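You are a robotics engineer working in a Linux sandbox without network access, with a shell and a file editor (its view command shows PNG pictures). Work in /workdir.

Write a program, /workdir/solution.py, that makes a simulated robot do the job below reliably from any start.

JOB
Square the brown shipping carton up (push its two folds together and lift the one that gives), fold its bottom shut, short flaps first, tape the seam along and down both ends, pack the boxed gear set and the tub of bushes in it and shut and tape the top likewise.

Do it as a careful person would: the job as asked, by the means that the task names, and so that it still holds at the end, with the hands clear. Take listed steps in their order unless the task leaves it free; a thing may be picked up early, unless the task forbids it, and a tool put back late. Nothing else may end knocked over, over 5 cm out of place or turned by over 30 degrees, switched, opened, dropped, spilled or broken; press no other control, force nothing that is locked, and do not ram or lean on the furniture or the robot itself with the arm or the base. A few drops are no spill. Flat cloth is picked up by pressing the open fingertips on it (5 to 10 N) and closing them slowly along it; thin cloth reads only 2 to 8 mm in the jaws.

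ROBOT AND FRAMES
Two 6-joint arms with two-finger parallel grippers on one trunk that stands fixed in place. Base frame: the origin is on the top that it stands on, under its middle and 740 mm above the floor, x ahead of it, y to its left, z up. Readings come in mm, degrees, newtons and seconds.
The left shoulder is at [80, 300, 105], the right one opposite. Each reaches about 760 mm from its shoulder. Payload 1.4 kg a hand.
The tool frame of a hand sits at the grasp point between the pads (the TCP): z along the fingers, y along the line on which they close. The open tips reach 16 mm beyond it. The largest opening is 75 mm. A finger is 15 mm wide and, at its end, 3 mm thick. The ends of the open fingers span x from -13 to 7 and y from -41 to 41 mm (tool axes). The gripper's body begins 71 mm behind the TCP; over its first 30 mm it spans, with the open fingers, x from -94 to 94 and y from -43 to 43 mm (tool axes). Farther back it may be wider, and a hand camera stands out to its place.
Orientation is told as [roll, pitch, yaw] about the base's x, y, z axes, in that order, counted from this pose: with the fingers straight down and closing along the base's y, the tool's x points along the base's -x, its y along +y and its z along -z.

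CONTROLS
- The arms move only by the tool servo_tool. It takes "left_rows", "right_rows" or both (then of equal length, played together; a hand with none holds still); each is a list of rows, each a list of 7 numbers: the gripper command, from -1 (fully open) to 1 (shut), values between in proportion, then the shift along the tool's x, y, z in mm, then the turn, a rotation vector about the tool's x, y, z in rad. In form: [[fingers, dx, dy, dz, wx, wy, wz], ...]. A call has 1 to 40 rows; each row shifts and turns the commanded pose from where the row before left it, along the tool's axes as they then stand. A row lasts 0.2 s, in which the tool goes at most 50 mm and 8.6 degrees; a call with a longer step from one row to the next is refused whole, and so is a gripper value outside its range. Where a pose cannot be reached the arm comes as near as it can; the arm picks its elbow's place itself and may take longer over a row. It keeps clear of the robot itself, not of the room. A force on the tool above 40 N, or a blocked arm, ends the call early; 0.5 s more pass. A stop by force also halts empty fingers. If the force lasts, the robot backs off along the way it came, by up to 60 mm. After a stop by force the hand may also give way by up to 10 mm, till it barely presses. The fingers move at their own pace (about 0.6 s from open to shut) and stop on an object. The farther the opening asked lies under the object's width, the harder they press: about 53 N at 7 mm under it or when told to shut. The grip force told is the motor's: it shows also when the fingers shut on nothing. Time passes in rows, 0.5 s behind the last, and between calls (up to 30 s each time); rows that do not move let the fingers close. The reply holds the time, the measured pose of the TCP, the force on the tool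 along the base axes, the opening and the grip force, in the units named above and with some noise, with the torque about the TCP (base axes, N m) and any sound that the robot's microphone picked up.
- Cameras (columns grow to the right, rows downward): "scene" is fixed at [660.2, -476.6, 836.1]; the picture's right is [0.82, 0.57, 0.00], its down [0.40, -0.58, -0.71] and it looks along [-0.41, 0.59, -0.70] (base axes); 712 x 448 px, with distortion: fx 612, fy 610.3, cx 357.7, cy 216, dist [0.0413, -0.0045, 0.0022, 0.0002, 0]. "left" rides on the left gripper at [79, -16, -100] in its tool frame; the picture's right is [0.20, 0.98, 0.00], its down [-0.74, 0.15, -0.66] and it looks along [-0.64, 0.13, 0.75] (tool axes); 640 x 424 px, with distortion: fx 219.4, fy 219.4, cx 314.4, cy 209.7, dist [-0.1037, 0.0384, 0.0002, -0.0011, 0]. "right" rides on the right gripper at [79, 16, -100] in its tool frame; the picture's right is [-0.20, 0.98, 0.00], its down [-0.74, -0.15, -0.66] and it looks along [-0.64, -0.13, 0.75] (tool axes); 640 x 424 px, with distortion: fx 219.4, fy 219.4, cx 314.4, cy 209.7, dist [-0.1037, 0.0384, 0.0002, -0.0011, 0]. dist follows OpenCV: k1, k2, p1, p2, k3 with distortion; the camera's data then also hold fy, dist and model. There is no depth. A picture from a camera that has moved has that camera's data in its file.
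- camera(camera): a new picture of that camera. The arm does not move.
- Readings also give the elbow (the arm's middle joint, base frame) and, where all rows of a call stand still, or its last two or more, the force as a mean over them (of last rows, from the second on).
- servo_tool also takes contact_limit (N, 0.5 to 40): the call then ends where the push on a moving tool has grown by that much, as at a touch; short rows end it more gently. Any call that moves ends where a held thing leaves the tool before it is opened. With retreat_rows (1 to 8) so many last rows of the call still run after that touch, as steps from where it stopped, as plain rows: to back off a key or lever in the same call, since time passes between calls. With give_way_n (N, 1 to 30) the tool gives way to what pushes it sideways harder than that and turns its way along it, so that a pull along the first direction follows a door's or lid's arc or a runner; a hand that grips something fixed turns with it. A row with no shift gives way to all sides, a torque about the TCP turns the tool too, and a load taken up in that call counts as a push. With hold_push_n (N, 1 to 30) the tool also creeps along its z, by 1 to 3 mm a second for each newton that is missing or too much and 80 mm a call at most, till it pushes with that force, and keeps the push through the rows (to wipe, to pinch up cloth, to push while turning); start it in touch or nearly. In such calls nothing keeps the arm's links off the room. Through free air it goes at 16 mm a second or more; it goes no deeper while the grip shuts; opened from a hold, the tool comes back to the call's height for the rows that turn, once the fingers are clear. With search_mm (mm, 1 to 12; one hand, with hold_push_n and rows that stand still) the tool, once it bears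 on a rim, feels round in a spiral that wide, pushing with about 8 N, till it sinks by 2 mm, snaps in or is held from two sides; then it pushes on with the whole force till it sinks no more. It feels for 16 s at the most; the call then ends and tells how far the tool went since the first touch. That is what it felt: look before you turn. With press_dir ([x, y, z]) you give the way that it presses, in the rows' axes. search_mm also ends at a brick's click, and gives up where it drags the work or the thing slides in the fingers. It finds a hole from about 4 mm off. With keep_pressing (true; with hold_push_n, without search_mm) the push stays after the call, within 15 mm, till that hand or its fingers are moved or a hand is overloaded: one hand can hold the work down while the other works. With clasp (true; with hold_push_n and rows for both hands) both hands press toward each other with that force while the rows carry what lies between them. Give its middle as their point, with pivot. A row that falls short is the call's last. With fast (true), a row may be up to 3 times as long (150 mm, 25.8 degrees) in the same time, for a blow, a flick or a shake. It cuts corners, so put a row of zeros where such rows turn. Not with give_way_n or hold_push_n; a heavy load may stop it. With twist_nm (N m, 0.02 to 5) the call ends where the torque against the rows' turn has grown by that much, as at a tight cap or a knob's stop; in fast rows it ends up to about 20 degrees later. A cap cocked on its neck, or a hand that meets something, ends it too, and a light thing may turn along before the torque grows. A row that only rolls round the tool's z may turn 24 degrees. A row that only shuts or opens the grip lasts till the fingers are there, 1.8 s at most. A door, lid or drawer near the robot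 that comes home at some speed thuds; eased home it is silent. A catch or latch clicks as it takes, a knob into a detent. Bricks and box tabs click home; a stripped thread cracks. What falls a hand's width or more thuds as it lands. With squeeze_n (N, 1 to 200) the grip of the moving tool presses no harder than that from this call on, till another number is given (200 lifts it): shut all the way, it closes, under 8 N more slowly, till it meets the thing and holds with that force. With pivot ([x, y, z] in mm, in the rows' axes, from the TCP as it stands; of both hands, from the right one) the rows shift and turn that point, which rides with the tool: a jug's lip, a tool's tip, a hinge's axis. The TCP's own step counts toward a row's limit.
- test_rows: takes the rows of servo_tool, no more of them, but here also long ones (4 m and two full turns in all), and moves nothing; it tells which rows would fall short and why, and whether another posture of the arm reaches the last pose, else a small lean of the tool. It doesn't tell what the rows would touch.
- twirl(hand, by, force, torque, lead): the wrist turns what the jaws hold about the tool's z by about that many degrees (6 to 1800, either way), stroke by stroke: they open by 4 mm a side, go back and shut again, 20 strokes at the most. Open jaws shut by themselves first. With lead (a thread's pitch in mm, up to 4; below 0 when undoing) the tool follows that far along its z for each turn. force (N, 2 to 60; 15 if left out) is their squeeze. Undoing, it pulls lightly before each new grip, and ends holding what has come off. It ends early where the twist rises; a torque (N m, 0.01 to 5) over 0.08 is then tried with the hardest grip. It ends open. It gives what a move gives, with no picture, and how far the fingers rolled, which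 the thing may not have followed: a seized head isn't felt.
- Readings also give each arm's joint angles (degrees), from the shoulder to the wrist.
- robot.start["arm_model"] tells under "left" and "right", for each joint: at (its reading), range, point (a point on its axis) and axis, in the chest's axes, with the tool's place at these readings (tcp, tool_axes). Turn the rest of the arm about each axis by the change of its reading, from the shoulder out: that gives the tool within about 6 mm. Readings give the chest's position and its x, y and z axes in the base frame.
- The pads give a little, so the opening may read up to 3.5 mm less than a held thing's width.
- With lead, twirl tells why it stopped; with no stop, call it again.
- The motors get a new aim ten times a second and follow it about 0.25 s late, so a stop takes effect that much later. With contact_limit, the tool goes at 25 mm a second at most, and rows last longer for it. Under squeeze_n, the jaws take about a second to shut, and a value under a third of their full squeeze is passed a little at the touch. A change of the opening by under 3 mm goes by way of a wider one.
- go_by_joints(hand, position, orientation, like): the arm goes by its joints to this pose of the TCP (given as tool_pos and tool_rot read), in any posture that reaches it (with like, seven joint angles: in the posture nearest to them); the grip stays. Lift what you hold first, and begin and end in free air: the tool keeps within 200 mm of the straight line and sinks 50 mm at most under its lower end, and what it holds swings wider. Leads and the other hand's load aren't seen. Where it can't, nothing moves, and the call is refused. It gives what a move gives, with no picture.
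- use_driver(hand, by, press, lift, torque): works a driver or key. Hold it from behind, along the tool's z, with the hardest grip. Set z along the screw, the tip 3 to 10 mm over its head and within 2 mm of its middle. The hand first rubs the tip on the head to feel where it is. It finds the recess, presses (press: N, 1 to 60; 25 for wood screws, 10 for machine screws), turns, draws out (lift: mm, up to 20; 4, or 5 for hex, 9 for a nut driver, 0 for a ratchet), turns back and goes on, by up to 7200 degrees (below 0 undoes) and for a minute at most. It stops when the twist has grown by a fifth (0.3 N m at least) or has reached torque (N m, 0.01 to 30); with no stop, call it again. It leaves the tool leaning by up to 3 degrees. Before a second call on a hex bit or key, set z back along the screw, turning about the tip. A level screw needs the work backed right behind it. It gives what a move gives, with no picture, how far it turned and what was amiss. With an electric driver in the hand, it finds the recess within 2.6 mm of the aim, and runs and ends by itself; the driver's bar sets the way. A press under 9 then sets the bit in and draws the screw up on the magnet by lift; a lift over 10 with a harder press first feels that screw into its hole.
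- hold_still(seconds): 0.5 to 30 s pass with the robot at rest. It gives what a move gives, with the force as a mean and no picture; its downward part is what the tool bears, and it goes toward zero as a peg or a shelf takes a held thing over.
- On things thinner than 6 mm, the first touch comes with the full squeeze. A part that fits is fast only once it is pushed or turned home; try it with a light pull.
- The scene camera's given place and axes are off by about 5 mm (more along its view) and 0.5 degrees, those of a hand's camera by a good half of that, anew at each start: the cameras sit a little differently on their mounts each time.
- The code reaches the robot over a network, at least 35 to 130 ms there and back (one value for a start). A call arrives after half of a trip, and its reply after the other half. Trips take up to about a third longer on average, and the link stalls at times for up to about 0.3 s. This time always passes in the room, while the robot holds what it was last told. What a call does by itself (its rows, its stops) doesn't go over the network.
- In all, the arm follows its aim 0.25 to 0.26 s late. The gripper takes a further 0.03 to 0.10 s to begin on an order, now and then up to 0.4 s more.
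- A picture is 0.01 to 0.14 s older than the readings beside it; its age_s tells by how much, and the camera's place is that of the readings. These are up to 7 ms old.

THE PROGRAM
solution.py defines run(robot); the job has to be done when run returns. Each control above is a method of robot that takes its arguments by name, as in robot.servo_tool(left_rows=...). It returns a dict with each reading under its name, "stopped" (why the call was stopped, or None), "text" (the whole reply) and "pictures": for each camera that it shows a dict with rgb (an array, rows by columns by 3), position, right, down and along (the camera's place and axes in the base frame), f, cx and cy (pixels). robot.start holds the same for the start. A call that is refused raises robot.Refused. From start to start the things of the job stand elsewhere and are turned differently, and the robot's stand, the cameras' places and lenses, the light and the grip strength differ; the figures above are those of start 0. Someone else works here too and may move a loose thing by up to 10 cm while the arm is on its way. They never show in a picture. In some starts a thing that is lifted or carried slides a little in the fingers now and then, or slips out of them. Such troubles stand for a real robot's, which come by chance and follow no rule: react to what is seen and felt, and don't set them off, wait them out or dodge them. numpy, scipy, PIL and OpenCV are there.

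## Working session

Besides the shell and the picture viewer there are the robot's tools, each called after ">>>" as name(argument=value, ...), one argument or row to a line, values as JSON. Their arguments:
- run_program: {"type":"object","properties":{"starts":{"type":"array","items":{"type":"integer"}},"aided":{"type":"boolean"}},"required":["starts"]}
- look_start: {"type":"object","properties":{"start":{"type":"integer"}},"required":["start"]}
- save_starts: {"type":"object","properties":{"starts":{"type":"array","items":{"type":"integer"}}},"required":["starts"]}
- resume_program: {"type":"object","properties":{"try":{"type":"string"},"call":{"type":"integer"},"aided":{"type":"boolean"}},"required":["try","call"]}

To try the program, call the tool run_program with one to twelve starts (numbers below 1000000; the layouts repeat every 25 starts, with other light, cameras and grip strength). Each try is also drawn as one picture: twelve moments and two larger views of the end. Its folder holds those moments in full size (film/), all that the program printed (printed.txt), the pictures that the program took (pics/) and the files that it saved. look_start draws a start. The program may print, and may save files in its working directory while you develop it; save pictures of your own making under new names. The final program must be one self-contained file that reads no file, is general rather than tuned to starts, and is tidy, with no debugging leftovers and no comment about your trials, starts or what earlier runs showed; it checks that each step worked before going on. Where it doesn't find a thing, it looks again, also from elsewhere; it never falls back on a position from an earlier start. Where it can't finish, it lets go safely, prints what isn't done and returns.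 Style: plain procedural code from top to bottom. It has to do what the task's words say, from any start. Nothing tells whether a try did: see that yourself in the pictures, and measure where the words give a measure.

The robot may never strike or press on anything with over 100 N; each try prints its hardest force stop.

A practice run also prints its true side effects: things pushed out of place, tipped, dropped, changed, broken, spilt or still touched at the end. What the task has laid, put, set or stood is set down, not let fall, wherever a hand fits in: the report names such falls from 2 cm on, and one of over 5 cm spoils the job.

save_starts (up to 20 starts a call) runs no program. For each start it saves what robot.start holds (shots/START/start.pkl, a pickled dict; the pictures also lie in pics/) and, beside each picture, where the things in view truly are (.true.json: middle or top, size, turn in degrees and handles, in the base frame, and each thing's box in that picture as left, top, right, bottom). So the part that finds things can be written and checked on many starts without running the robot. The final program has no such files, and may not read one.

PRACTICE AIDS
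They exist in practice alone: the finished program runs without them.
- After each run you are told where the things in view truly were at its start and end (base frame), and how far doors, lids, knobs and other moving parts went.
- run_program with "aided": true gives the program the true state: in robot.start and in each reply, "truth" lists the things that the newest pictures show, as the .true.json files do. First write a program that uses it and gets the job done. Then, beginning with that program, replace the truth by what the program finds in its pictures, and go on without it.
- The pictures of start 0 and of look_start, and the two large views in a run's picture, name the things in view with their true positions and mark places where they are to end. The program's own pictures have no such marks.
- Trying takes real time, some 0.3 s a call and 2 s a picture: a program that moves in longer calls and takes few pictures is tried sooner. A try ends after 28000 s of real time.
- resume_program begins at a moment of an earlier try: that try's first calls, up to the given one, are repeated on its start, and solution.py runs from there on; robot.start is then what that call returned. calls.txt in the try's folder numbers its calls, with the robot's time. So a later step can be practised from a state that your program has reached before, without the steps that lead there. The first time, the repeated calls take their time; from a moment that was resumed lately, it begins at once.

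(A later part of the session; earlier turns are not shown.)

```bash
cd /workdir && cat src/f_look.py
```

```text
# ---------------------------------------------------------------- pictures

# Bounds on log red/blue, on greenness and on log brightness, all counted from the table top's.
COLOURS = {"table": ((-0.21, 0.19), (-0.1, 0.1), (-9, 9)), "card": ((0.78, 1.45), (-0.16, 0.13), (-9, 9)),
           "white": ((0.26, 0.6), (-0.14, 0.04), (0.3, 9)), "red": ((1.0, 9), (-9, -0.22), (-9, 9)),
           "orange": ((1.3, 9), (-0.3, 9), (-9, 9)), "blue": ((-9, -0.24), (-9, 0.05), (-9, 9)),
           "paper": ((0.15, 0.68), (-0.14, 0.08), (-9, 9)), "pale": ((-9, 0.3), (-9, 0.05), (0.24, 9)), "warm": ((0.22, 9), (-9, 9), (-9, 9))}
COARSE = 4  # pixels a cell in the map of what hides the view


def camera_frame(picture):
    R = np.column_stack([picture["right"], picture["down"], picture["along"]])
    u, _, vt = np.linalg.svd(R)
    return frame(picture["position"], u @ vt)


def project(view, points):
    """Pixels of points; those outside the lens's field land far outside the picture."""
    X = at(inv(view["T"]), points)
    z = np.maximum(X[..., 2], 1e-3)
    x, y = X[..., 0] / z, X[..., 1] / z
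    k1, k2, p1, p2, k3 = view["dist"]
    r2 = np.minimum(x * x + y * y, 4.5)
    s = 1 + r2 * (k1 + r2 * (k2 + r2 * k3))
    x, y = np.clip(x, -9, 9), np.clip(y, -9, 9)
    u = view["f"] * (x * s + 2 * p1 * x * y + p2 * (r2 + 2 * x * x)) + view["cx"]
    v = view["fy"] * (y * s + p1 * (r2 + 2 * y * y) + 2 * p2 * x * y) + view["cy"]
    return np.stack([u, v], -1)


def sample(image, uv):
    """Values of an image at pixels given in an array of any shape."""
    flat = np.asarray(uv, np.float32).reshape(-1, 2)
    grid = np.resize(flat, (len(flat) // 1000 + 1, 1000, 2))
    out = cv2.remap(image, grid, None, cv2.INTER_LINEAR, borderMode=cv2.BORDER_REPLICATE)
    return out.reshape(-1, *image.shape[2:])[:len(flat)].reshape(*np.shape(uv)[:-1], *image.shape[2:])


def coarse_rays(view):
    """Rays through every few pixels, in the camera's axes."""
    h, w = view["rgb"].shape[:2]
    uv = np.dstack(np.meshgrid(np.arange(0.0, w, COARSE), np.arange(0.0, h, COARSE)))
    K = np.array([[view["f"], 0, view["cx"]], [0, view["fy"], view["cy"]], [0, 0, 1]])
    xy = cv2.undistortPoints(uv.reshape(-1, 1, 2), K, np.array(view["dist"], float)).reshape(uv.shape)
    return unit(np.dstack([xy, np.ones(uv.shape[:2])]))


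def place(view):
    """Work out where the camera truly was, and what the robot itself hides from it."""
    camera = view["camera"]
    if camera in HANDS:
        q = view["joints"][camera]
        view["T"] = true_fk(camera, q, view["terms"]) @ inv(fk(camera, q)) @ view["given"] @ nudge(S["errors"][camera][7])
    else:
        view["T"] = view["given"] @ nudge(S["errors"][camera])
    eye = view["T"][:3, 3]
    balls = np.vstack([body(h, view["joints"][h], view["widths"][h])[0] for h in HANDS])
    balls = balls[np.linalg.norm(balls[:, :3] - eye, axis=1) > 80]
    rays = view["rays"].reshape(-1, 3) @ view["T"][:3, :3].T
    depth = np.minimum(first_ball(eye, rays, balls), first_hit(eye, rays, POLE)[0])
    view["depth"] = cv2.erode(depth.reshape(view["rays"].shape[:2]).astype(np.float32), np.ones((2, 2)))


def new_view(camera, picture):
    view = {"fy": picture["f"], "dist": np.zeros(5), **picture, "camera": camera, "given": camera_frame(picture),
            "joints": {h: joints(h) for h in HANDS}, "widths": {h: opening(h) for h in HANDS}}
    if camera in HANDS:
        view["terms"] = error_terms(camera, joints(camera), S["told"][camera] - joints(camera))
    view["rays"] = coarse_rays(view)
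    place(view)
    rgb = np.asarray(view["rgb"], np.float32)
    sharp, logs = cv2.GaussianBlur(rgb, (0, 0), 0.7), np.log(cv2.GaussianBlur(rgb, (0, 0), 1.1) + 5)
    view["warmth"], view["light"] = sharp[..., 0] - sharp[..., 2], np.log(sharp.mean(2) + 12)
    view["colour"] = np.dstack([logs[..., 0] - logs[..., 2], 1.5 * (logs[..., 1] - logs.mean(2)), logs.mean(2)])
    return view


def take(*cameras):
    views = []
    for camera in cameras:
        S["now"] = {**S["now"], **S["robot"].camera(camera=camera)}
        views.append(new_view(camera, S["now"]["pictures"][camera]))
        log(camera)  #D
    return views


def balance(views):
    """Learn the table top's colour in each camera: the bluest large share of what lies between the arms."""
    points = lattice(np.arange(60, 300, 8), np.arange(-560, 560, 8), 0)
    for camera in {view["camera"] for view in views}:
        found = np.vstack([sample(v["colour"], project(v, points[seen(v, points)])) for v in views if v["camera"] == camera])
        tint = np.array([np.percentile(found[:, 0], 12), 0.0]) if len(found) > 30 else np.array([-0.4, 0.06])
        for _ in range(3 if len(found) > 30 else 0):
            tint = np.median(found[np.abs(found[:, 0] - tint[0]) < 0.15, :2], axis=0)
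        S["tint"][camera] = tint
    for view in views:
        view.pop("kinds", None)


def likeness(view, kinds):
    """For each pixel, from 0 to 255, how well its colour suits one of these kinds."""
    def band(values, bounds, soft):
        return np.clip(np.minimum(values - bounds[0], bounds[1] - values) / soft + 0.5, 0, 1)

    known = view.setdefault("kinds", {})
    if kinds not in known:
        a, b = (view["colour"][..., k] - np.float32(S["tint"][view["camera"]][k]) for k in (0, 1))
        light, table = view["colour"][..., 2], np.abs(a) < 0.15
        light = light - np.median(light[table] if table.mean() > 0.02 else light)
        known[kinds] = np.max([255 * band(a, A, 0.08) * band(b, B, 0.05) * band(light, L, 0.2)
                               for A, B, L in map(COLOURS.get, kinds.split())], axis=0).astype(np.uint8)
    return known[kinds]


def suit(view, kinds, uv):
    return sample(likeness(view, kinds), uv) / np.float32(255)


def seen(view, points, uv=None):
    """Which points lie in the picture and not behind the robot."""
    uv = project(view, points) if uv is None else uv
    h, w = view["rgb"].shape[:2]
    inside = (uv[..., 0] > 3) & (uv[..., 0] < w - 4) & (uv[..., 1] > 3) & (uv[..., 1] < h - 4)
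    return inside & (np.linalg.norm(points - view["T"][:3, 3], axis=-1) < sample(view["depth"], np.ceil(uv / COARSE)))


def shaded(views, blocks):
    """The views, with these boxes hiding what lies behind them."""
    out = []
    for view in views:
        reach = first_hit(view["T"][:3, 3], view["rays"].reshape(-1, 3) @ view["T"][:3, :3].T, blocks)[0]
        view.setdefault("kinds", {})
        out.append({**view, "depth": np.minimum(view["depth"], reach.reshape(view["depth"].shape).astype(np.float32))})
    return out


# ---------------------------------------------------------------- finding shapes in pictures

def evidence(views, kinds, points):
    """From -1 to 1, how far the views agree that the points show these colours; 0 where none sees them."""
    total, weight = 0.0, 0.03
    for view in views:
        uv = project(view, points)
        sees = seen(view, points, uv) * np.minimum(1.4 * view["f"] / np.linalg.norm(points - view["T"][:3, 3], axis=-1), 1) ** 2
        total, weight = total + sees * (2 * suit(view, kinds, uv) - 1), weight + sees
    return total / weight


def match(views, parts, T):
    return sum(weight * evidence(views, kinds, at(T, points)).mean() for kinds, weight, points in parts)


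def locate(views, parts, middle, span, yaws, cell=6.0):
    """The place on the table at which the parts (colours, weight, points) suit the views best."""
    pad = int(max(np.hypot(*points[:, :2].T).max() for _, _, points in parts) / cell) + 2
    xs, ys = (m + cell * np.arange(-int(s / cell) - pad, int(s / cell) + pad + 1) for m, s in zip(middle, span))
    scores = np.zeros((len(yaws), len(xs) - 2 * pad, len(ys) - 2 * pad), np.float32)
    for kinds, weight, points in parts:
        levels = np.round(points[:, 2] / cell)
        for level in np.unique(levels):
            here = points[levels == level]
            plane = evidence(views, kinds, lattice(xs, ys, here[:, 2].mean())).reshape(len(xs), len(ys))
            plane = (plane * weight / len(points)).astype(np.float32)
            for score, yaw in zip(scores, yaws):
                for i, j in np.round((here @ rz(yaw).T)[:, :2] / cell).astype(int) + pad:
                    score += plane[i:i + score.shape[0], j:j + score.shape[1]]
    k, i, j = np.unravel_index(gaussian_filter(scores, 0.6, mode="nearest").argmax(), scores.shape)
    return spot(xs[i + pad], ys[j + pad], yaws[k])


def contours(view, blocks, inner):
    """Points on the boxes' outlines, their boxes, their ways outward, and whether nothing lies behind them."""
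    eye, rows = view["T"][:3, 3], []
    for k, (T, half) in enumerate(blocks):
        local = at(inv(T), eye)
        for a, b, c in ((0, 1, 2), (1, 2, 0), (2, 0, 1)):
            n = int(half[a] / 4)
            for sb, sc in ((1, 1), (1, -1), (-1, 1), (-1, -1)):
                if n and (sb * local[b] > half[b]) != (sc * local[c] > half[c]):
                    corner = sb * half[b] * T[:3, b] + sc * half[c] * T[:3, c]
                    out = unit(np.cross(T[:3, 3] + corner - eye, T[:3, a]))
                    points = T[:3, 3] + corner + np.outer((np.arange(n) * 2 + 1 - n) / n * half[a], T[:3, a])
                    rows.append(np.hstack([points, np.tile([k, *(out * np.sign(out @ corner)), *T[:3, a]], (n, 1))]))
    rows = np.vstack(rows)
    rows = rows[seen(view, rows[:, :3])]
    points, out, far = rows[:, :3], rows[:, 4:7], np.linalg.norm(rows[:, :3] - eye, axis=1)
    beyond = np.min([first_hit(eye, unit(points + out * gap - eye), blocks)[0]
                     for gap in (0.05, np.maximum(8, 5 * far / view["f"])[:, None])], axis=0)
    keep = (beyond > far + 12 if inner else np.isinf(beyond)) & seen(view, points + 5 * out)
    return points[keep], rows[keep, 3].astype(int), out[keep], rows[keep, 7:], np.isinf(beyond[keep])


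def edges(view, blocks, kinds, reach, inner=False):
    """Seek the boxes' outlines within reach pixels.

    Gives the points whose edges are found, their boxes, their misses in pixels,
    how each miss grows as its point moves, and how many points were tried.
    """
    points, owner, out, along, outer = contours(view, blocks, inner)
    uv = project(view, points)
    normal = unit(project(view, points + along) - uv + 1e-9)[:, ::-1] * [-1, 1]
    normal *= np.sign(((project(view, points + out) - uv) * normal).sum(1))[:, None]
    steps = np.arange(-2 * int(reach) - 8, 2 * int(reach) + 9) / 2
    line, steps = uv[:, None] + steps[:, None] * normal[:, None], steps[6:-6]
    suits, warmth, light = suit(view, kinds, line), sample(view["warmth"], line), sample(view["light"], line)
    slope = np.where(outer[:, None], np.abs(warmth[:, 5:-7] - warmth[:, 7:-5]) / 4, np.abs(light[:, 5:-7] - light[:, 7:-5]) / 0.04)
    score = slope * suits[:, :-12] * np.where(outer[:, None], 1 - suits[:, 12:], suits[:, 12:])
    best = (score * (1 - 0.5 * np.abs(steps) / reach)).argmax(1)
    share = slope ** 2 * (np.abs(steps - steps[best, None]) <= 2) + 1e-9
    growth = np.column_stack([((project(view, points + 0.1 * e) - uv) * normal).sum(1) * 10 for e in np.eye(3)])
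    found = score.max(1) > 1
    return points[found], owner[found], -(share @ steps / share.sum(1))[found], growth[found], len(points)


def robust_step(J, misses, x, doubt, scale):
    """The change of x that best undoes the misses, heeding stray ones little and keeping x within its doubt."""
    step = np.zeros(len(x))
    for widen in (4, 2, 1, 1, 1):
        weight = 0.1 / ((widen * scale) ** 2 + (misses + J @ step) ** 2)
        step = -np.linalg.solve((J.T * weight) @ J + np.diag(doubt ** -2.0), (J.T * weight) @ misses + x / doubt ** 2)
    return step


def fit(views, shape, kinds, doubt, reaches=(14, 9, 6, 4), inner=False):
    """The x at which the boxes shape(x) lie on the edges in the views, and the share of their outlines that does."""
    x, doubt = np.zeros(len(doubt)), np.array(doubt, float)
    for reach in reaches:
        blocks = shape(x)
        moves = np.array([[B @ inv(A) - np.eye(4) for (A, _), (B, _) in zip(blocks, shape(x + 0.1 * e))] for e in np.eye(len(x))])
        J, misses, scales, tried = [], [], [], 0
        for view in views:
            pixels = max(3.0, reach * view["f"] / np.linalg.norm(view["T"][:3, 3] - blocks[0][0][:3, 3]))
            points, owner, miss, growth, count = edges(view, blocks, kinds, pixels, inner and reach < 10)
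            J.append(10 * np.einsum("ni,xnij,nj->nx", growth, moves[:, owner, :3], np.column_stack([points, np.ones(len(points))])))
            misses, scales, tried = np.r_[misses, miss], np.r_[scales, np.full(len(miss), pixels / 4)], tried + count
        step = robust_step(np.vstack(J), misses, x, doubt, scales)
        x = x + step
    return x, (np.abs(misses + np.vstack(J) @ step) < 2.5 * scales).sum() / (tried + 5)


# ---------------------------------------------------------------- measuring the robot's own errors

JOINT_DOUBT = np.array([[2, 2, 2, 2, 2, 4], [0.2] * 3 + [0.8] * 3, [0.4] * 6, [0.3] * 6, [0.7] * 6, [0.7] * 6,
                        [2, 2, 2, 0.5, 0.5, 0.5], [3, 3, 3, 0.4, 0.4, 0.4]])


def hinges(points, axes):
    """How the room moves (shift, turn) with a degree round each of these axes."""
    return np.radians(np.hstack([np.cross(points, axes), axes]))


def nudges(T):
    """How the room moves (shift, turn) with each part of a nudge of this frame."""
    return np.vstack([np.hstack([T[:3, :3].T, np.zeros((3, 3))]), hinges(T[:3, 3], T[:3, :3].T)])


def calibrate(views, box):
    """Fit the errors of the joints and the cameras to the flat carton's outline in all views.

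    Gives the carton and, for each camera, the share of the outline that fits.
    """
    doubt = np.r_[JOINT_DOUBT.ravel(), JOINT_DOUBT.ravel(), 5, 5, 10, 0.5, 0.5, 0.5, 50, 50, 10]
    x, base, shares = np.zeros(len(doubt)), spot(*box["T"][:2, 3], 0), {}
    for degrees in (8, 7, 5, 3.5, 2, 1.2, 0.8, 0.8):
        S["errors"].update(left=x[:48].reshape(8, 6), right=x[48:96].reshape(8, 6), scene=x[96:102])
        flat = moved(box, base @ spot(*x[102:]) @ inv(base) @ box["T"])
        rows, misses, scales, shares = [], [], [], {}
        for view in views:
            place(view)
            camera, pixels = view["camera"], 3.8 * degrees
            points, _, miss, growth, count = edges(view, carton_blocks(flat), "card", pixels)
            moves = np.zeros((len(x), 6))
            moves[102:] = nudges(frame(flat["T"][:3, 3]))[[0, 1, 5]]
            if camera in HANDS:
                turns = view["terms"][:, :, None] * hinges(*chain(camera, view["joints"][camera])[1:])
                k = 48 * HANDS.index(camera)
                moves[k:k + 48] = -np.vstack([turns.reshape(36, 6), nudges(frame(foot(camera))), nudges(view["T"])])
            else:
                moves[96:102] = -nudges(view["T"])
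            rows.append(np.hstack([growth, np.cross(points, growth)]) @ moves.T)
            misses, scales = np.r_[misses, miss], np.r_[scales, np.full(len(miss), pixels / 6)]
            shares.setdefault(camera, []).append(((np.abs(miss) < 1.2).sum() + 3) / (count + 3))
        x = x + robust_step(np.vstack(rows), misses, x, doubt, scales)
    say('cal', np.median(np.abs(misses)).round(2), {c: (np.array(s) * 100).astype(int) for c, s in shares.items()})  #D
    return flat, min(np.mean(shares[h]) for h in HANDS)
```

```bash
cd /workdir && cat src/g_find.py
```

```text
# ---------------------------------------------------------------- finding the things

SLANT = frame([0, -96, 0], rx(-28))  # the leaflet's face
LOOKS = {
    "gear set": [("white orange", 0.35, lattice(np.linspace(-44, 44, 9), [-20, -7, 7, 20], 36)), ("white", 0.2, border(47, 23, 36)),
                 ("warm", 0.2, border(47, 22, 8)), ("table", 0.25, border(68, 43, 18))],
    "tub": [("blue pale white", 0.25, ring(0, 0, 38, 11)), ("blue", 0.3, ring(0, 0, 38, 23)), ("blue pale", 0.2, ring(0, 0, 15, 21)),
            ("table", 0.25, ring(0, 0, 19, 44))],
    "gun": [("red", 0.25, ring(33, 8, 54, 26)), ("orange", 0.25, ring(33, 8, 50, 46)),
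            ("red", 0.3, lattice(np.arange(-145, -40, 7), -17, 29)), ("table", 0.2, lattice(np.arange(-165, -60, 12), [-58, 24], 15))],
    "held gun": [("red", 0.3, ring(33, 8, 53, 34)), ("orange card", 0.3, ring(33, 8, 53, 42)), ("orange card", 0.1, ring(33, 8, 53, 51)),
                 ("red", 0.3, lattice(np.arange(-148, -39, 9), -17, [18, 29, 40]))],
    "leaflet": [("white", 0.35, at(SLANT, lattice(np.linspace(-200, 200, 17), 0, [8, 290]))),
                ("white", 0.2, at(SLANT, lattice([-203, 203], 0, np.linspace(8, 290, 6)))),
                ("table", 0.25, lattice(np.linspace(-200, 200, 17), -110, 0)), ("table", 0.2, lattice([-226, 226], [-95, -80, -65], 0))],
    "flat": [("card", 0.3, lattice(np.linspace(-150, 150, 9), np.linspace(-90, 90, 5), 10)), ("card", 0.35, border(170, 114, 10)),
             ("table", 0.35, border(193, 136, 10))]}
CORNERS = lattice([-1, 1], [-1, 1], [-1, 1])
OUTLINES = {"gear set": "warm", "tub": "blue pale", "gun": "red orange"}


def outline(name, T):
    if name == "gun":
        return drum(T @ frame([33, 8, 0]), 54, 5, 53) + [block(T, [-153, -28, 14], [-33, -6, 44])]
    length, width, height = GOODS[name]
    if name == "tub":
        return drum(T, width / 2, height - 10, height) + drum(T, width / 2 - 3, 0, height - 10)
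    return [block(T, [-length / 2, -width / 2, 0], [length / 2, width / 2, height])]


def note(name, T):
    """Keep where a thing is, and keep the arms off it."""
    S[name] = T
    if name == "gun":
        S["things"][name] = [block(T, [-154, -30, 0], [-20, -4, 48]), block(T, [-30, -63, 0], [154, 63, 58])]
    elif name == "leaflet":
        S["things"][name] = [block(T @ SLANT, [-210, 0, 0], [210, 10, 300]), block(T, [-210, -40, 0], [210, 96, 100])]
    else:
        length, width, height = GOODS[name]
        S["things"][name] = [block(T, [-length / 2, -width / 2, 0], [length / 2, width / 2, height])]
    return T


def find(views, name, middle, span, yaws=None):
    """Where a loose thing lies, or None if the views do not show it."""
    if yaws is None:
        yaws = {"tub": [0], "gear set": np.arange(0, 180, 6), "gun": np.arange(0, 360, 4)}[name]
    rough = locate(views, LOOKS[name], middle, span, yaws, 5.0)
    x, share = fit(views, lambda x: outline(name, rough @ spot(*x)), OUTLINES[name], [8, 8, 0.01 if name == "tub" else 6], (9, 6, 4))
    score = match(views, LOOKS[name], rough @ spot(*x))
    say('find', name, (rough @ spot(*x))[:2, 3], round(yaw_of(rough) + x[2]), x, round(score, 2), round(share, 2))  #D
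    return rough @ spot(*x) if score > 0.3 and share > 0.3 else None


def draw_postures():
    """Postures to look from, with each hand camera's frame in them."""
    qs = RANDOM.uniform([-110, -35, 55, -5, -62, -108], [110, 40, 135, 83, 62, 108], (14000, 6))
    qs = S["postures"] = qs[np.abs(qs[:, 1:4].sum(1) - 165) < 48]
    poses = np.array([fk("left", q) for q in qs])
    for h in HANDS:
        mount = inv(read_pose(h)) @ camera_frame(S["now"]["pictures"][h])
        S["eyes"][h] = frame(foot(h) - foot("left")) @ poses @ mount


def outlook(hand, points):
    """For each posture, the share of the points in the free part of the picture, their distance and how steeply it looks."""
    eyes = S["eyes"][hand]
    X = (points - eyes[:, None, :3, 3]) @ eyes[:, :3, :3]
    u, v = (X[..., k] / np.maximum(X[..., 2], 1) for k in (0, 1))
    free = (np.abs(u) < 1.35) & (v > -0.95) & (v < np.where(np.abs(u) > 0.85, 0.6, -0.08))
    line = eyes[:, :3, 3] - points.mean(0)
    return free.mean(1), np.linalg.norm(line, axis=1), atan2(line[:, 2], np.hypot(line[:, 0], line[:, 1]))


def go_to_best(hand, costs, clearance=40.0):
    """Go to the cheapest posture that is well clear of everything."""
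    gap = room(hand)
    good = (q for q in S["postures"][np.argsort(costs)[:600]] if gap(q) > clearance and fk(hand, q)[2, 3] > 90)
    for q, _ in zip(good, range(3)):
        try:
            return travel(hand, q, margin=18)
        except NoWay:
            continue
    raise Trouble("the %s hand finds no place to look from" % hand)


def watch(hand, points, steep=55.0, aside=-999.0, front=EZ):
    """Turn a hand's camera on the points: from their front, so far to the hand's own side, and near the present posture."""
    share, distance, slope = outlook(hand, points)
    way = np.abs(S["postures"] - S["aim"][hand]).max(1)
    side = SIDE[hand] * (S["eyes"][hand][:, 1] @ [0, 30, 100, 1] - points[:, 1].mean())
    before = (S["eyes"][hand][:, :3, 3] - points.mean(0)) @ front
    go_to_best(hand, 6 * (1 - share) + np.abs(distance - 340) / 120 + np.maximum(steep - slope, 0) / 15 + way / 90
               + np.maximum(aside - side, 0) / 30 + np.maximum(100 - before, 0) / 15)


def survey():
    """Take pictures of the whole table, and of the flat carton from many postures."""
    reach = max(read_pose(h)[0, 3] for h in HANDS)
    S["things"] = {"unseen": [block(np.eye(4), [-900, -900, 0], [900, 900, 55]), block(np.eye(4), [-900, -900, 0], [-150, 900, 900]),
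                              block(frame([reach, 0, 100], ry(25)), [0, -900, -100], [500, 900, 900])]}
    sides = {h: border(150, 130, 20) + [170, 500 * SIDE[h], 0] for h in HANDS}
    views = []
    for h in HANDS:
        watch(h, sides[h])
    views += take("scene", *HANDS)
    for h in HANDS:
        watch(h, border(130, 170, 20) + [190, 0, 0])
        views += take(h)
        balance(views)
        middle = locate(views, LOOKS["flat"], (200, 0), (200, 350), np.arange(0, 180, 3), 8.0)
        share, distance, slope = outlook(h, at(middle, border(180, 123, 10)))
        used = [S["aim"][h]]
        for _ in range(9):
            novelty = np.min([np.linalg.norm((S["postures"] - q) / [25, 18, 20, 22, 30, 60], axis=1) for q in used], axis=0)
            way = np.abs(S["postures"] - S["aim"][h]).max(1)
            go_to_best(h, 20 * np.maximum(0.65 - share, 0) + np.maximum(distance - 330, 0) / 120 + np.maximum(35 - slope, 0) / 4
                       - novelty + way / 150, 30.0)
            used.append(S["aim"][h])
            views += take(h)
        watch(h, sides[h] + [110, -130 * SIDE[h], 0])
        views += take(h)
    views += take("scene")
    balance(views)
    return views, middle


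def flat_at(middle):
    return lying(middle @ frame([-(LONG + WIDE) / 2, 0, 0]), FLAT)


def on_table(T):
    return spot(T[0, 3], T[1, 3], yaw_of(T))


def slot_darkness(views, middle):
    """How dark the flat carton is where the slots between the flaps of its upper layer would be."""
    ys = np.r_[-118:-55:9, 64:120:9]
    points = at(middle, lattice(np.arange(-16, 17, 2) - (LONG - WIDE) / 2, ys, 10)).reshape(-1, len(ys), 3)
    depths = []
    for view in views:
        light = sample(view["light"], project(view, points))[:, seen(view, points).all(0)]
        depths += list(np.median(light, axis=0) - light[4:-4].min(0)) if light.size else []
    return np.median(depths) if depths else 0.0


def map_table(views):
    """Find the blue table top, the leaflet that stands on it and the wall behind that."""
    xs, ys = np.arange(-420, 700, 8.0), np.arange(-900, 900, 8.0)
    blue = evidence(views, "table", lattice(xs, ys, 0)).reshape(len(xs), len(ys)) > 0.2
    cells = np.argwhere(cv2.morphologyEx(blue.astype(np.uint8), cv2.MORPH_OPEN, np.ones((7, 7))))
    middle, size, yaw = cv2.minAreaRect(np.column_stack([xs[cells[:, 0]], ys[cells[:, 1]]]).astype(np.float32))
    top = spot(*middle, wrap(4 * yaw) / 4)
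    half = np.abs(rz(yaw - yaw_of(top))[:2, :2] @ size) / 2 + 4
    S["table"] = (top, half)
    leaflet = locate(views, LOOKS["leaflet"], middle, half, np.arange(0, 360, 4), 8.0)
    leaflet = locate(views, LOOKS["leaflet"], leaflet[:2, 3], (16, 16), yaw_of(leaflet) + np.arange(-4, 4.5), 3.0)
    say('table', top[:2, 3], half, 'leaflet', leaflet[:2, 3], round(yaw_of(leaflet)), match(views, LOOKS["leaflet"], leaflet).round(2))  #D
    if match(views, LOOKS["leaflet"], leaflet) > 0.2:
        note("leaflet", leaflet)
        back = np.sign(leaflet[0, 1]) * half[0]
        S["things"]["wall"] = [block(top, [back, -2000, 0], [2 * back, 2000, 1500])]


def inside_table(points):
    """How far each point lies within the table's edge."""
    top, half = S["table"]
    return (half - np.abs(at(inv(top), points)[..., :2])).min(-1)


def look_round():
    """Measure the robot's errors and find all things."""
    views, middle = survey()
    flat, share = calibrate(views, flat_at(middle))
    middle = on_table(flat["T"])
    if slot_darkness(views, middle @ spot(0, 0, 180)) > slot_darkness(views, middle):
        flat, share = calibrate(views, flat_at(middle @ spot(0, 0, 180)))
    found = {name: find(views, name, (220, 0), (280, 700)) for name in OUTLINES}
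    if share < 0.8 or any(T is None for T in found.values()):
        raise Trouble("not all things are seen clearly")
    S["things"] = {}
    note_carton(flat)
    for name, T in found.items():
        note(name, T)
    S["gun's place"] = found["gun"]
    map_table(views)


def seek(name):
    """Look over the whole table for a loose thing that is not where it was."""
    for middle in (S[name][:3, 3], [200, 0, 0], [200, 450, 0], [200, -450, 0]):
        hands = [h for h in HANDS if SIDE[h] * middle[1] > -100 and not len(S["held"][h])]
        for h in hands:
            watch(h, border(110, 110, 20) + middle, aside=60 * (len(hands) - 1) or -999)
        T = find(shaded(take("scene", *hands), S["things"]["carton"]), name, (220, 0), (280, 700))
        if T is not None:
            return note(name, T)
    raise Trouble("the %s is not to be seen" % name)


# ---------------------------------------------------------------- following the carton

def varied(box, x):
    """The carton shifted, turned and sheared, and with its flaps bent, by the parts of x."""
    T, angle = box["T"], box["angle"] + x[3]
    rise = abs(T[2, 1]) * WIDE / 2 * (sin(angle) - sin(box["angle"]))
    return carton(frame(T[:3, 3] + [x[0], x[1], rise], rz(x[2]) @ T[:3, :3]), angle, box["flaps"] + x[4:])


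def loose_flaps(box):
    """The flaps that are on top and not taped, long ones first."""
    return [k for k in (2, 3, 0, 1, 6, 7, 4, 5) if box["T"][2, 2] * (1 if k < 4 else -1) > 0.5 and k not in S["taped"]]


def carton_points(box):
    return np.vstack([at(T, lattice([-1, 0, 1], 0, [-1, 0, 1]) * (half - 4)) for T, half in carton_blocks(box)])


def flap_angle(views, box, k):
    """The angle at which a flap's rim lies on edges in the views, with card just inside it."""
    others = carton_blocks(box)
    w = others.pop(4 + k)[1][0]
    rim = np.vstack([lattice(np.linspace(6 - w, w - 6, 14), -CARD / 2, FLAP), lattice([-w, w], -CARD / 2, [35, 50, 65])])
    inward = np.where(rim[:, 2:] == FLAP, -EZ, -np.sign(rim[:, :1]) * EX)
    angles = np.arange(-30, 120, 2.0)
    points, inner, along = (np.array([at(flap_frame(box, k, a), p) for a in angles])
                            for p in (rim, rim + 7 * inward, rim + np.cross(inward, EY)))
    scores = -np.abs(angles - box["flaps"][k]) / 150
    for view in views:
        eye, uv = view["T"][:3, 3], project(view, points)
        far = np.linalg.norm(points - eye, axis=2)
        free = first_hit(eye, unit(points - eye).reshape(-1, 3), others)[0].reshape(far.shape) > far - 3
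        normal = unit(project(view, along) - uv + 1e-9)[..., ::-1] * [-1, 1]
        line = uv + np.array([-1.8, 0, 1.8])[:, None, None, None] * normal
        contrast = np.tanh(np.ptp(sample(view["light"], line), axis=0) / 0.25 + np.ptp(sample(view["warmth"], line), axis=0) / 80)
        card = suit(view, "card orange", project(view, inner))
        scores += min(2 * view["f"] / far.mean(), 1) * (seen(view, points, uv) * free * (contrast - 0.25 - 0.7 * (1 - card))).mean(1)
    return angles[scores.argmax()]


def cover_card(views, box, span):
    """The carton, shifted, turned and sheared till it covers most of the card in the views and least of all else."""
    worths = []
    for view in views:
        far = np.linalg.norm((view["T"] - box["T"])[:3, 3])
        card = likeness(view, "card orange")[::COARSE, ::COARSE] / 255
        worths.append((2 * card - 1) * (view["depth"] > far) * view["rays"][..., 2] ** 2 * (far / view["f"]) ** 2)

    def covered(box):
        corners = np.array([at(T, CORNERS * half) for T, half in carton_blocks(box)])
        masks = [np.zeros(worth.shape, np.uint8) for worth in worths]
        for view, mask in zip(views, masks):
            for uv in (project(view, corners) * 16 / COARSE).astype(np.int32):
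                cv2.fillConvexPoly(mask, cv2.convexHull(uv), 1, shift=4)
        return sum((mask * worth).sum() for mask, worth in zip(masks, worths))

    best = covered(box)
    for spread in np.geomspace(span / 2.5, 3, 450):
        trial = varied(box, np.r_[spread * RANDOM.normal(size=4) * RANDOM.choice([0.2, 1], 4) * [1, 1, 0.5, 0.7], np.zeros(8)])
        score = covered(trial) if 10 < trial["angle"] < 160 else best
        if score > best:
            best, box = score, trial
    return box


def fit_carton(views, box, span):
    """The carton as the views show it, starting from a guess, and how well that fits."""
    here, flat = on_table(box["T"]), box["angle"] < 10
    if flat:
        box = flat_at(locate(views, LOOKS["flat"], here[:2, 3], (span, span), yaw_of(here) + np.arange(-0.3 * span, 0.3 * span + 1, 3)))
    else:
        box = cover_card(views, box, span)
    bends = [6 if k in loose_flaps(box) else 0.001 if k in S["taped"] else 1 for k in range(8)]
    doubt = np.r_[10, 10, 5, np.array([6.0] + bends) * (0.001 if flat else 1)]
    for reaches in ((16, 11, 7), (7, 5, 4)):
        x, share = fit(views, lambda x: carton_blocks(varied(box, x)), "card orange", doubt, reaches, not flat)
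        box = varied(box, x)
        for k in loose_flaps(box) if reaches[0] > 10 else []:
            covered = k % 4 < 2 and box["flaps"][k // 4 * 4 + np.array([2, 3])].max() > 70
            box["flaps"][k] = 90 if covered else flap_angle(views, box, k)
    return box, share * (-3 < box["angle"] < 150)


def fit_shut(views, box):
    """The carton as the views show it, if it is near its place and its flaps are as known; and how well that fits."""
    def near(x):
        return varied(box, np.r_[x, np.zeros(8)])

    x, share = fit(views, lambda x: carton_blocks(near(x)), "card orange", [8, 8, 4, 3], (18, 13, 9, 6, 4))
    return near(x), share


def observe(others=(), hands=HANDS):
    """Look at the carton and note its state; others are further states that it may be in."""
    views = []
    if abs(S["box"]["T"][2, 2]) < 0.5 and not S["taped"]:
        others = [*others, *(lying(low_fold(S["box"]), a) for a in (FLAT, 65, 45, 95, 25))]
    for steep, span in ((38, 110), (60, 250)):
        for h in hands:
            watch(h, carton_points(S["box"])[::3], steep, 130)
        views += take("scene", *hands)
        best = (None, 0.0)
        for guess in (S["box"], *others):
            if best[1] < 0.75:
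                best = max(best, fit_carton(views, guess, span), key=lambda found: found[1])
        judge(*best)  #D
        if best[1] > 0.55:
            return note_carton(best[0])
    raise Trouble("the carton is not seen as it should be")
```

```bash
cd /workdir && cat src/j_fold.py src/k_tape.py
```

```text
# ---------------------------------------------------------------- folding flaps

SETTING = 15  # seconds that a crease takes to set; it then springs back by two fifths


def bent(box, flaps, angle):
    angles = box["flaps"].copy()
    angles[list(flaps)] = angle
    return carton(box["T"], box["angle"], angles)


def flaps_on_top(pair):
    """For each hand, the upper flap of that one of these two walls which is on its side."""
    return {h: k + 4 * (S["box"]["T"][2, 2] < 0) for h, k in facing_walls(S["box"], pair).items()}


def plan_folds(flaps, end, choices, fade=0.0):
    """For each hand, a function that gives its pose and its push at an angle of its flap."""
    box, reach = S["box"], 54.0
    angles = np.linspace(0, end, 4)
    shapes = [carton_blocks(bent(box, flaps.values(), a)) for a in angles]

    def pressing(hand, choice, angle, off=0.0):
        (skew, tilt, roll), k = choice, flaps[hand]
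        F, inward = flap_frame(box, k, angle), flap_frame(box, k, 0)[:3, 1]
        azimuth = atan2(inward[1], inward[0]) + SIDE[hand] * skew * (1 - fade * angle / end)
        R = lean(azimuth, max(tilt - 0.22 * max(angle - 20, 0), 28), -SIDE[hand] * roll)
        torque = np.interp(angle - box["flaps"][k], [0, 25, 90], [0, 1.1, 1.4]) * (WIDE if k % 4 < 2 else LONG)
        return touching(at(F, [0, -CARD - off, reach]), R, F[:3, 1]), torque / reach * F[:3, 1]

    plans, busy = {}, [h for h in HANDS if h not in flaps]
    mates = [body(h, S["aim"][h])[0] for h in busy] * len(angles)
    for h in flaps:
        best = easiest(h, choices, lambda c: [pressing(h, c, a)[0] for a in angles], shapes, mates=mates, enough=24)
        plans[h] = partial(pressing, h, best)
        mates = [body(h, true_ik(h, plans[h](a)[0])[0], 0.0)[0] for a in angles]
    return plans


def meet_flaps(plans, angle=0.0):
    use_fingertips({h: 0.0 for h in plans})
    for h, plan in plans.items():
        travel(h, plan(angle, 20)[0], margin=14)
    settle(*plans, within=3.0)
    straight({h: plan(angle)[0] for h, plan in plans.items()}, 8)


def bend_flaps(plans, start, end, step=5.0, down=0.0, brace=None):
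    """Push the flaps from one angle to another, and at last so many newtons down; False if one of them does not give.

    A bracing hand stays where it is and pushes back.
    """
    angles = np.linspace(start, end, int(abs(end - start) / step) + 2)[1:]
    more = np.linspace(0, down * EZ, len(angles))
    paths = {h: [plan(a)[0] for a in angles] for h, plan in plans.items()}
    pushes = {h: [plan(a)[1] for a in angles] - more for h, plan in plans.items()}
    if brace:
        paths[brace] = [aim(brace)] * len(angles)
        pushes[brace] = S["push"][brace][2] * EZ - pushes[OTHER[brace]] * [0.5, 0.5, 0]
    through(paths, pushes)
    lags = [(at(aim(h), TIP) - tip(h)) @ unit(pushes[h][-1] - 0.01 * EZ) for h in plans]
    say('bend', end, np.round(lags)); tell()  #D
    return sum(lags) < 8 + 5 * len(lags)


def leave_flaps(plans, start, rest):
    angles = np.linspace(start, rest, int((start - rest) / 10) + 2)
    through({h: [plan(a)[0] for a in angles] + [plan(rest, off)[0] for off in (12, 25)] for h, plan in plans.items()},
            {h: [f * S["push"][h][:3] for f in np.r_[np.linspace(1, 0, len(angles)) ** 2, 0, 0]] for h in plans})


def fold_short(end):
    """Fold both short flaps in, far past level and long enough for the creases to set."""
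    flaps = flaps_on_top((0, 1))
    start = np.clip(S["box"]["flaps"][list(flaps.values())].min(), 0, 80)
    plans = plan_folds(flaps, end, leans((0, 15, -15, 30, 45, -30), (60, 52, 45), (180, 150, -150)), 0.65)
    meet_flaps(plans, start)
    bend_flaps(plans, start, end)
    wait(SETTING)
    leave_flaps(plans, end, 72)
    note_carton(bent(S["box"], flaps.values(), 0.6 * end))


def trap_short_flaps():
    """Hold both short flaps down with the left hand till the right hand has turned its long flap over them.

    Short flaps that stand a little open would jam the long ones. The right hand
    bears on the flap's rim, since a push on its face would slide the carton away.
    """
    seam, k = seam_frame(S["box"]), flaps_on_top((2, 3))["right"]
    F, spread = flap_frame(S["box"], k, 0), lean(yaw_of(seam) - 90, 20, 180)

    def toppling(angle, off=0.0):
        R = lean(atan2(F[1, 1], F[0, 1]) - 15, np.interp(angle, [30, 85], [74, 54]), 90)
        point = at(F @ frame(R=rx(-angle)), [0, -CARD, FLAP]) + 22 * R[:, 2] + (off + 8) * EZ
        inward, down = (np.interp(angle, [0, 6, 22, 50], forces) for forces in ([0, 1, 2.5, 0.5], [0, 10, 10, 7]))
        return tip_at(point, R), inward * F[:3, 1] - down * EZ

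    above, start = reaching("left", tip_at(at(seam, [0, 24, 95]), spread)), max(S["box"]["flaps"][k], 0)
    use_fingertips({"left": 75.0})
    make_room("left", above)
    travel("left", above, margin=12)
    straight({"left": tip_at(at(seam, [0, 22, 32]), spread)}, 10)
    settle("left")
    straight({"left": tip_at(at(seam, [0, 22, -12]), spread)}, 5, {"left": -3 * EZ})
    meet_flaps({"right": toppling}, start)
    gives = bend_flaps({"right": toppling}, start, 46, 2.0)
    straight({"left": above}, 12, {"left": NO_PUSH})
    if not gives:
        return leave_flaps({"right": toppling}, 40, 0)
    bend_flaps({"right": toppling}, 46, 86, 3.0)
    wait(SETTING)
    leave_flaps({"right": toppling}, 86, 50)
    note_carton(bent(bent(S["box"], flaps_on_top((0, 1)).values(), 87), [k], 50))


def fold_long():
    """Fold both long flaps over the short ones: together if they stand alike, or else the lower one first."""
    flaps = flaps_on_top((2, 3))
    starts = {h: np.clip(S["box"]["flaps"][k], 0, 60) for h, k in flaps.items()}
    first, second = sorted(HANDS, key=starts.get, reverse=True)
    choices = leans((0, 15, 30, 45, 60, -15), (60, 52, 68), (60, 90, 30, 180, 135))
    held, brace, half = {}, None, starts[second] + 30
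    if starts[first] > starts[second] + 25:
        held, brace = plan_folds({first: flaps[first]}, 92, choices), first
        meet_flaps(held, starts[first])
        bend_flaps(held, starts[first], 92, down=7.0)
        note_carton(bent(S["box"], [flaps[first]], 90))
    plans = plan_folds({h: k for h, k in flaps.items() if h != brace}, 92, choices)
    meet_flaps(plans, starts[second])
    if not bend_flaps(plans, starts[second], half + 10, brace=brace):
        leave_flaps(plans, half, starts[second])
        return leave_flaps(held, 92, 45) if held else None
    bend_flaps(plans, half + 10, 92, brace=brace)
    wait(SETTING)
    leave_flaps({**held, **plans}, 92, 45)
    note_carton(bent(bent(S["box"], flaps.values(), 52), flaps_on_top((0, 1)).values(), 90))


# ---------------------------------------------------------------- taping

GUN_WEIGHT, GUN_MIDDLE = 4.5, np.array([15.0, -3.0, 29.0])
END = LONG / 2 + CARD
TAIL = 53.0  # how far the roller goes down each end
PRESS, PULL, HOLD = 6.3, 1.8, 13.0  # newtons on the roller, to unwind the tape, and under the hand that holds the carton


def seam_frame(box):
    """A frame on the shut side that is up, with x along the seam and away from the robot."""
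    T = box["T"]
    yaw = wrap(2 * yaw_of(T)) / 2
    return spot(T[0, 3], T[1, 3], yaw, T[2, 3] + HIGH / 2 + CARD)


def rolling(seam, along, up, forward):
    """The tool's pose with the roller's axle at a place of the seam's frame and the gun leaning forward."""
    R = ry(forward) @ np.column_stack([-EZ, -EX, EY])
    return seam @ frame([along, 0, up], R) @ frame(-ROLLER) @ S["grip"]


def holding(seam, along, up, skew, tilt):
    """The right hand with a fingertip on either side of the seam."""
    return touching(at(seam, [along, 0, up]), lean(yaw_of(seam) + skew, tilt, 180), -EZ)


def hold_flaps():
    """Press both long flaps flat with the open fingers of the right hand near the seam's far end, and see where that leaves the carton."""
    seam, flaps = seam_frame(S["box"]), loose_flaps(S["box"])
    use_fingertips({"right": 75.0})
    travel("right", holding(seam, 62, 65, 42, 44), margin=10)
    settle("right", within=2.5)
    straight({"right": holding(seam, 64, 6, 42, 40)}, 8, {"right": -2 * EZ})
    straight({"right": holding(seam, 65, -2, 43, 40)}, 5, {"right": -9 * EZ})
    box, share = fit_shut(shaded(take("scene", "right"), gun_blocks()), bent(S["box"], flaps, 90))
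    judge(box, share)  #D
    far, angle = apart(box["T"], S["box"]["T"])
    if share > 0.45 and (far > 22 or angle > 9):
        raise Trouble("the carton has slid away under the hand")
    note_carton(bent(box if share > 0.45 else S["box"], flaps, 90))


def lift_holder():
    """Lift the right hand straight up, since flaps that no tape holds spring after it."""
    straight({"right": aim("right")}, pushes={"right": NO_PUSH}, least=2)
    straight({"right": reaching("right", shifted(aim("right"), 65 * EZ))}, 9)
    travel("right", HOME, margin=14)


def gun_blocks():
    return [block(tool("left") @ inv(S["grip"]), [-154, -63, 0], [154, 63, 58])]


def bring_gun():
    """Hang the gun before the carton's near end, by way of the air over the carton."""
    seam = seam_frame(S["box"])
    make_room("left", rolling(seam, -END, 100, 8))
    travel("left", rolling(seam, -40, 105, 12), margin=25, pace=0.7)
    straight({"left": rolling(seam, -END - ROLLER_RADIUS - 28, 100, 8)}, 14)
    straight({"left": rolling(seam, -END - ROLLER_RADIUS - 24, -TAIL, 4)}, 16)


def measure_grip():
    """See with the other hand's camera how the gun hangs in the fingers, and where the carton stands."""
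    G = tool("left") @ inv(S["grip"])
    watch("right", np.vstack([at(G, GUN_BALLS[:, :3]), carton_points(S["box"])[::9]]), 35, 130)
    check_hold("left")
    views = take("scene", "right")
    if not see_grip("left", views + take("left")):
        raise Trouble("the gun has slid in the fingers")
    box, share = fit_carton(shaded(views, gun_blocks()), S["box"], 110)
    judge(box, share)  #D
    if share > 0.55 and apart(box["T"], S["box"]["T"])[0] > 20:
        raise Trouble("the carton has been moved")


def roll(along, up, forward, push, step=4.0, least=1, hold=None):
    """Take the roller to a place of the seam's frame with a push (along, up); gives what is heard on the way."""
    seam = S["seam"]
    goals, pushes = {"left": rolling(seam @ frame(-S["drift"] * EY), along, up, forward)}, {"left": seam[:3, [0, 2]] @ push}
    if hold is not None:
        goals["right"], pushes["right"] = aim("right"), seam[:3, [0, 2]] @ hold
    before, way = len(S["heard"]), np.linalg.norm(roller()[[0, 2]] - [along, up])
    straight(goals, step, pushes, least)
    S["drift"] = np.clip(S["drift"] + np.interp(way, [6, 30], [0.15, 0.7]) * roller()[1], -10, 10)
    say('roll', round(along), up, forward, roller().round(0), felt_push("left"), S["heard"][before:])  #D
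    return S["heard"][before:]


def roller():
    return at(inv(S["seam"]), tip("left"))


def tape_near_end():
    """Stick the tape's end to the near wall and roll it up and over the edge; False if no tape comes off."""
    r, wall = ROLLER_RADIUS, -END - ROLLER_RADIUS
    for aside in (0, 9, -18, 27, -36):
        S["seam"] = S["seam"] @ frame(aside * EY)
        roll(wall - 16, -TAIL, 3, (0, 0), 6)
        settle("left", within=2.5)
        S["drift"] = 0.0
        roll(wall, -TAIL, 3, (0.7, 0))
        roll(wall, -TAIL, 3, (PRESS, 0), least=4, hold=(-0.4 * PRESS, -HOLD))
        S["seam"] = S["seam"] @ frame((roller()[0] - wall - 4) * EX)
        if "rip" in roll(wall + 2, -9, 3, (PRESS, PULL / 2), 5):
            break
        roll(wall - 16, -12, 3, (0, 0), least=4, hold=(0, -9))
    else:
        return False
    S["heard"] = S["heard"].rpartition("rip")[2]
    tell()  #D
    roll(wall + 2, 3, 3, (1, 0.5), least=3, hold=(0, -9))
    for up in (11, 16, 21):
        roll(wall + 2, r + up, 3, (0.4, 0))
        if roller()[2] > r + 2:
            break
    for ahead in (15, 20, 25, 30):
        roll(ahead - END, r + up - 4, 3, (0.4, 0))
        if roller()[0] > 10 - END:
            break
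    roll(ahead - END, r, 3, (0.4, -PRESS), least=5)
    return "snap" not in S["heard"]


def roll_top(stops):
    """Roll along the top to these places in turn; False if the tape tears or does not come off."""
    for along in stops:
        forward, was = np.interp(along, [-90, 0, 60, 94], [3, 25, 40, 48]), roller()[0]
        for aside in (0, 9, -18, 27):
            if aside:
                S["seam"] = S["seam"] @ frame(aside * EY)
                roll(along, ROLLER_RADIUS + 8, forward, (0, 0), least=3)
                roll(was, ROLLER_RADIUS + 8, forward, (0, 0), 6)
                roll(was, ROLLER_RADIUS, forward, (0, -PRESS - 1), least=4)
            if "rip" in roll(along, ROLLER_RADIUS, forward, (PULL, -PRESS - 1), 5):
                break
        else:
            return False
        if "snap" in S["heard"]:
            return False
    return True


def tape_along():
    """Roll the tape along the seam, and set the right hand on it behind the gun; False if that fails."""
    seam = seam_frame(S["box"])
    if not roll_top((-55, -17, 22, 60)):
        return False
    mates = [np.vstack(body("left", S["aim"]["left"]))] * 2
    choice = easiest("right", [(s, t) for s in (45, 30, 60) for t in (35, 45, 25)],
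                     lambda c: [holding(seam, -55, up, *c) for up in (25, 0)], [None] * 2, 75.0, mates)
    travel("right", holding(seam, -55, 25, *choice), margin=14)
    straight({"right": holding(seam, -55, -2, *choice)}, 6)
    straight({"right": aim("right")}, pushes={"right": -HOLD * EZ}, least=3)
    roll(END - 15, ROLLER_RADIUS, 48, (PULL, -PRESS), 5)
    return True


def tape_far_end():
    """Roll the tape over the far edge and down the wall, and tip the blade into it; False if it ends too high."""
    r, wall = ROLLER_RADIUS, END + ROLLER_RADIUS
    roll(END - 1, r, 48, (PULL, -PRESS), 3)
    for more in (0, 5, 10, 15):
        roll(wall + more, r - 1, 50, (PULL, -0.7), least=3)
        if roller()[0] > wall - 4:
            break
    for down in (12, 15, 18, 21):
        roll(wall + more + down - 3, -down, 52, (0, 0))
        if roller()[2] < -9:
            break
    roll(wall, -13, 52, (-0.7, -0.5))
    roll(wall, -13, 52, (-PRESS, -0.7), least=4, hold=(0.4 * PRESS, -HOLD))
    heard = ""
    for pull in (PULL, 2 * PULL, 3 * PULL):
        heard += roll(wall, -TAIL, 52, (-PRESS, -pull), least=2)
        if roller()[2] < 12 - TAIL:
            break
    whole = roller()[2] < 20 - TAIL and "rip" in heard and "snap" not in S["heard"]
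    tell()  #D
    for forward in (42, 35, 28, 20):
        if "snap" in roll(wall, -TAIL, forward, (-PRESS, -0.7), 6):
            break
    roll(wall + 8, -TAIL, forward, (0, 0), least=4, hold=(0, -6))
    roll(wall + 25, 20 - TAIL, 45, (0, 0), 8)
    return whole


def tape_seam():
    """Lay one strip up the near end, along the seam and down the far end; True if it is whole."""
    S.update(heard="", seam=seam_frame(S["box"]), drift=0.0)
    whole = tape_near_end()
    lift_holder()
    if whole and tape_along():
        whole = tape_far_end()
        lift_holder()
        return whole
    roll(roller()[0], 80, np.interp(roller()[0], [-80, 60], [8, 40]), (0, 0), 10)
    return False


def tape_seen(views, face, places):
    """Whether a face looks more orange at these places of its x axis than on both sides of them."""
    points = at(face, lattice(places, [-54, -5, 5, 54], 0)).reshape(-1, 4, 3)
    most = np.full(len(points), np.nan)
    for view in views:
        orange = sample(view["colour"], project(view, points))[..., 0]
        steps = orange[:, 1:3].min(1) - np.maximum(orange[:, [0, 3]].max(1), S["tint"][view["camera"]][0] + 0.8)
        most = np.fmax(most, np.where(seen(view, points).all(1), steps, np.nan))
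    say('tape', (most * 100).round())  #D
    return (most > 0.22).sum() > 0.85 * max(np.isfinite(most).sum(), 0.6 * len(most))


def is_taped(shut, whole):
    """Look at the tape along the seam, and at its far end unless that was heard and felt to be whole."""
    for hand in HANDS:
        watch(hand, carton_points(shut)[::3], 45, 130)
    views = take("scene", *HANDS)
    shut = fit_shut(views, shut)[0]
    judge(shut, 0)  #D
    if not tape_seen(views, seam_frame(shut), np.arange(-96, 97, 12)):
        return False
    end = seam_frame(note_carton(shut)) @ frame(END * EX, ry(90))
    if whole and not S.get('far'):
        return True
    watch("left", at(end, border(25, 54, 0) + 25 * EX), 20, front=end[:3, 2])
    return tape_seen(take("left"), end, np.arange(18, 39, 4))
```

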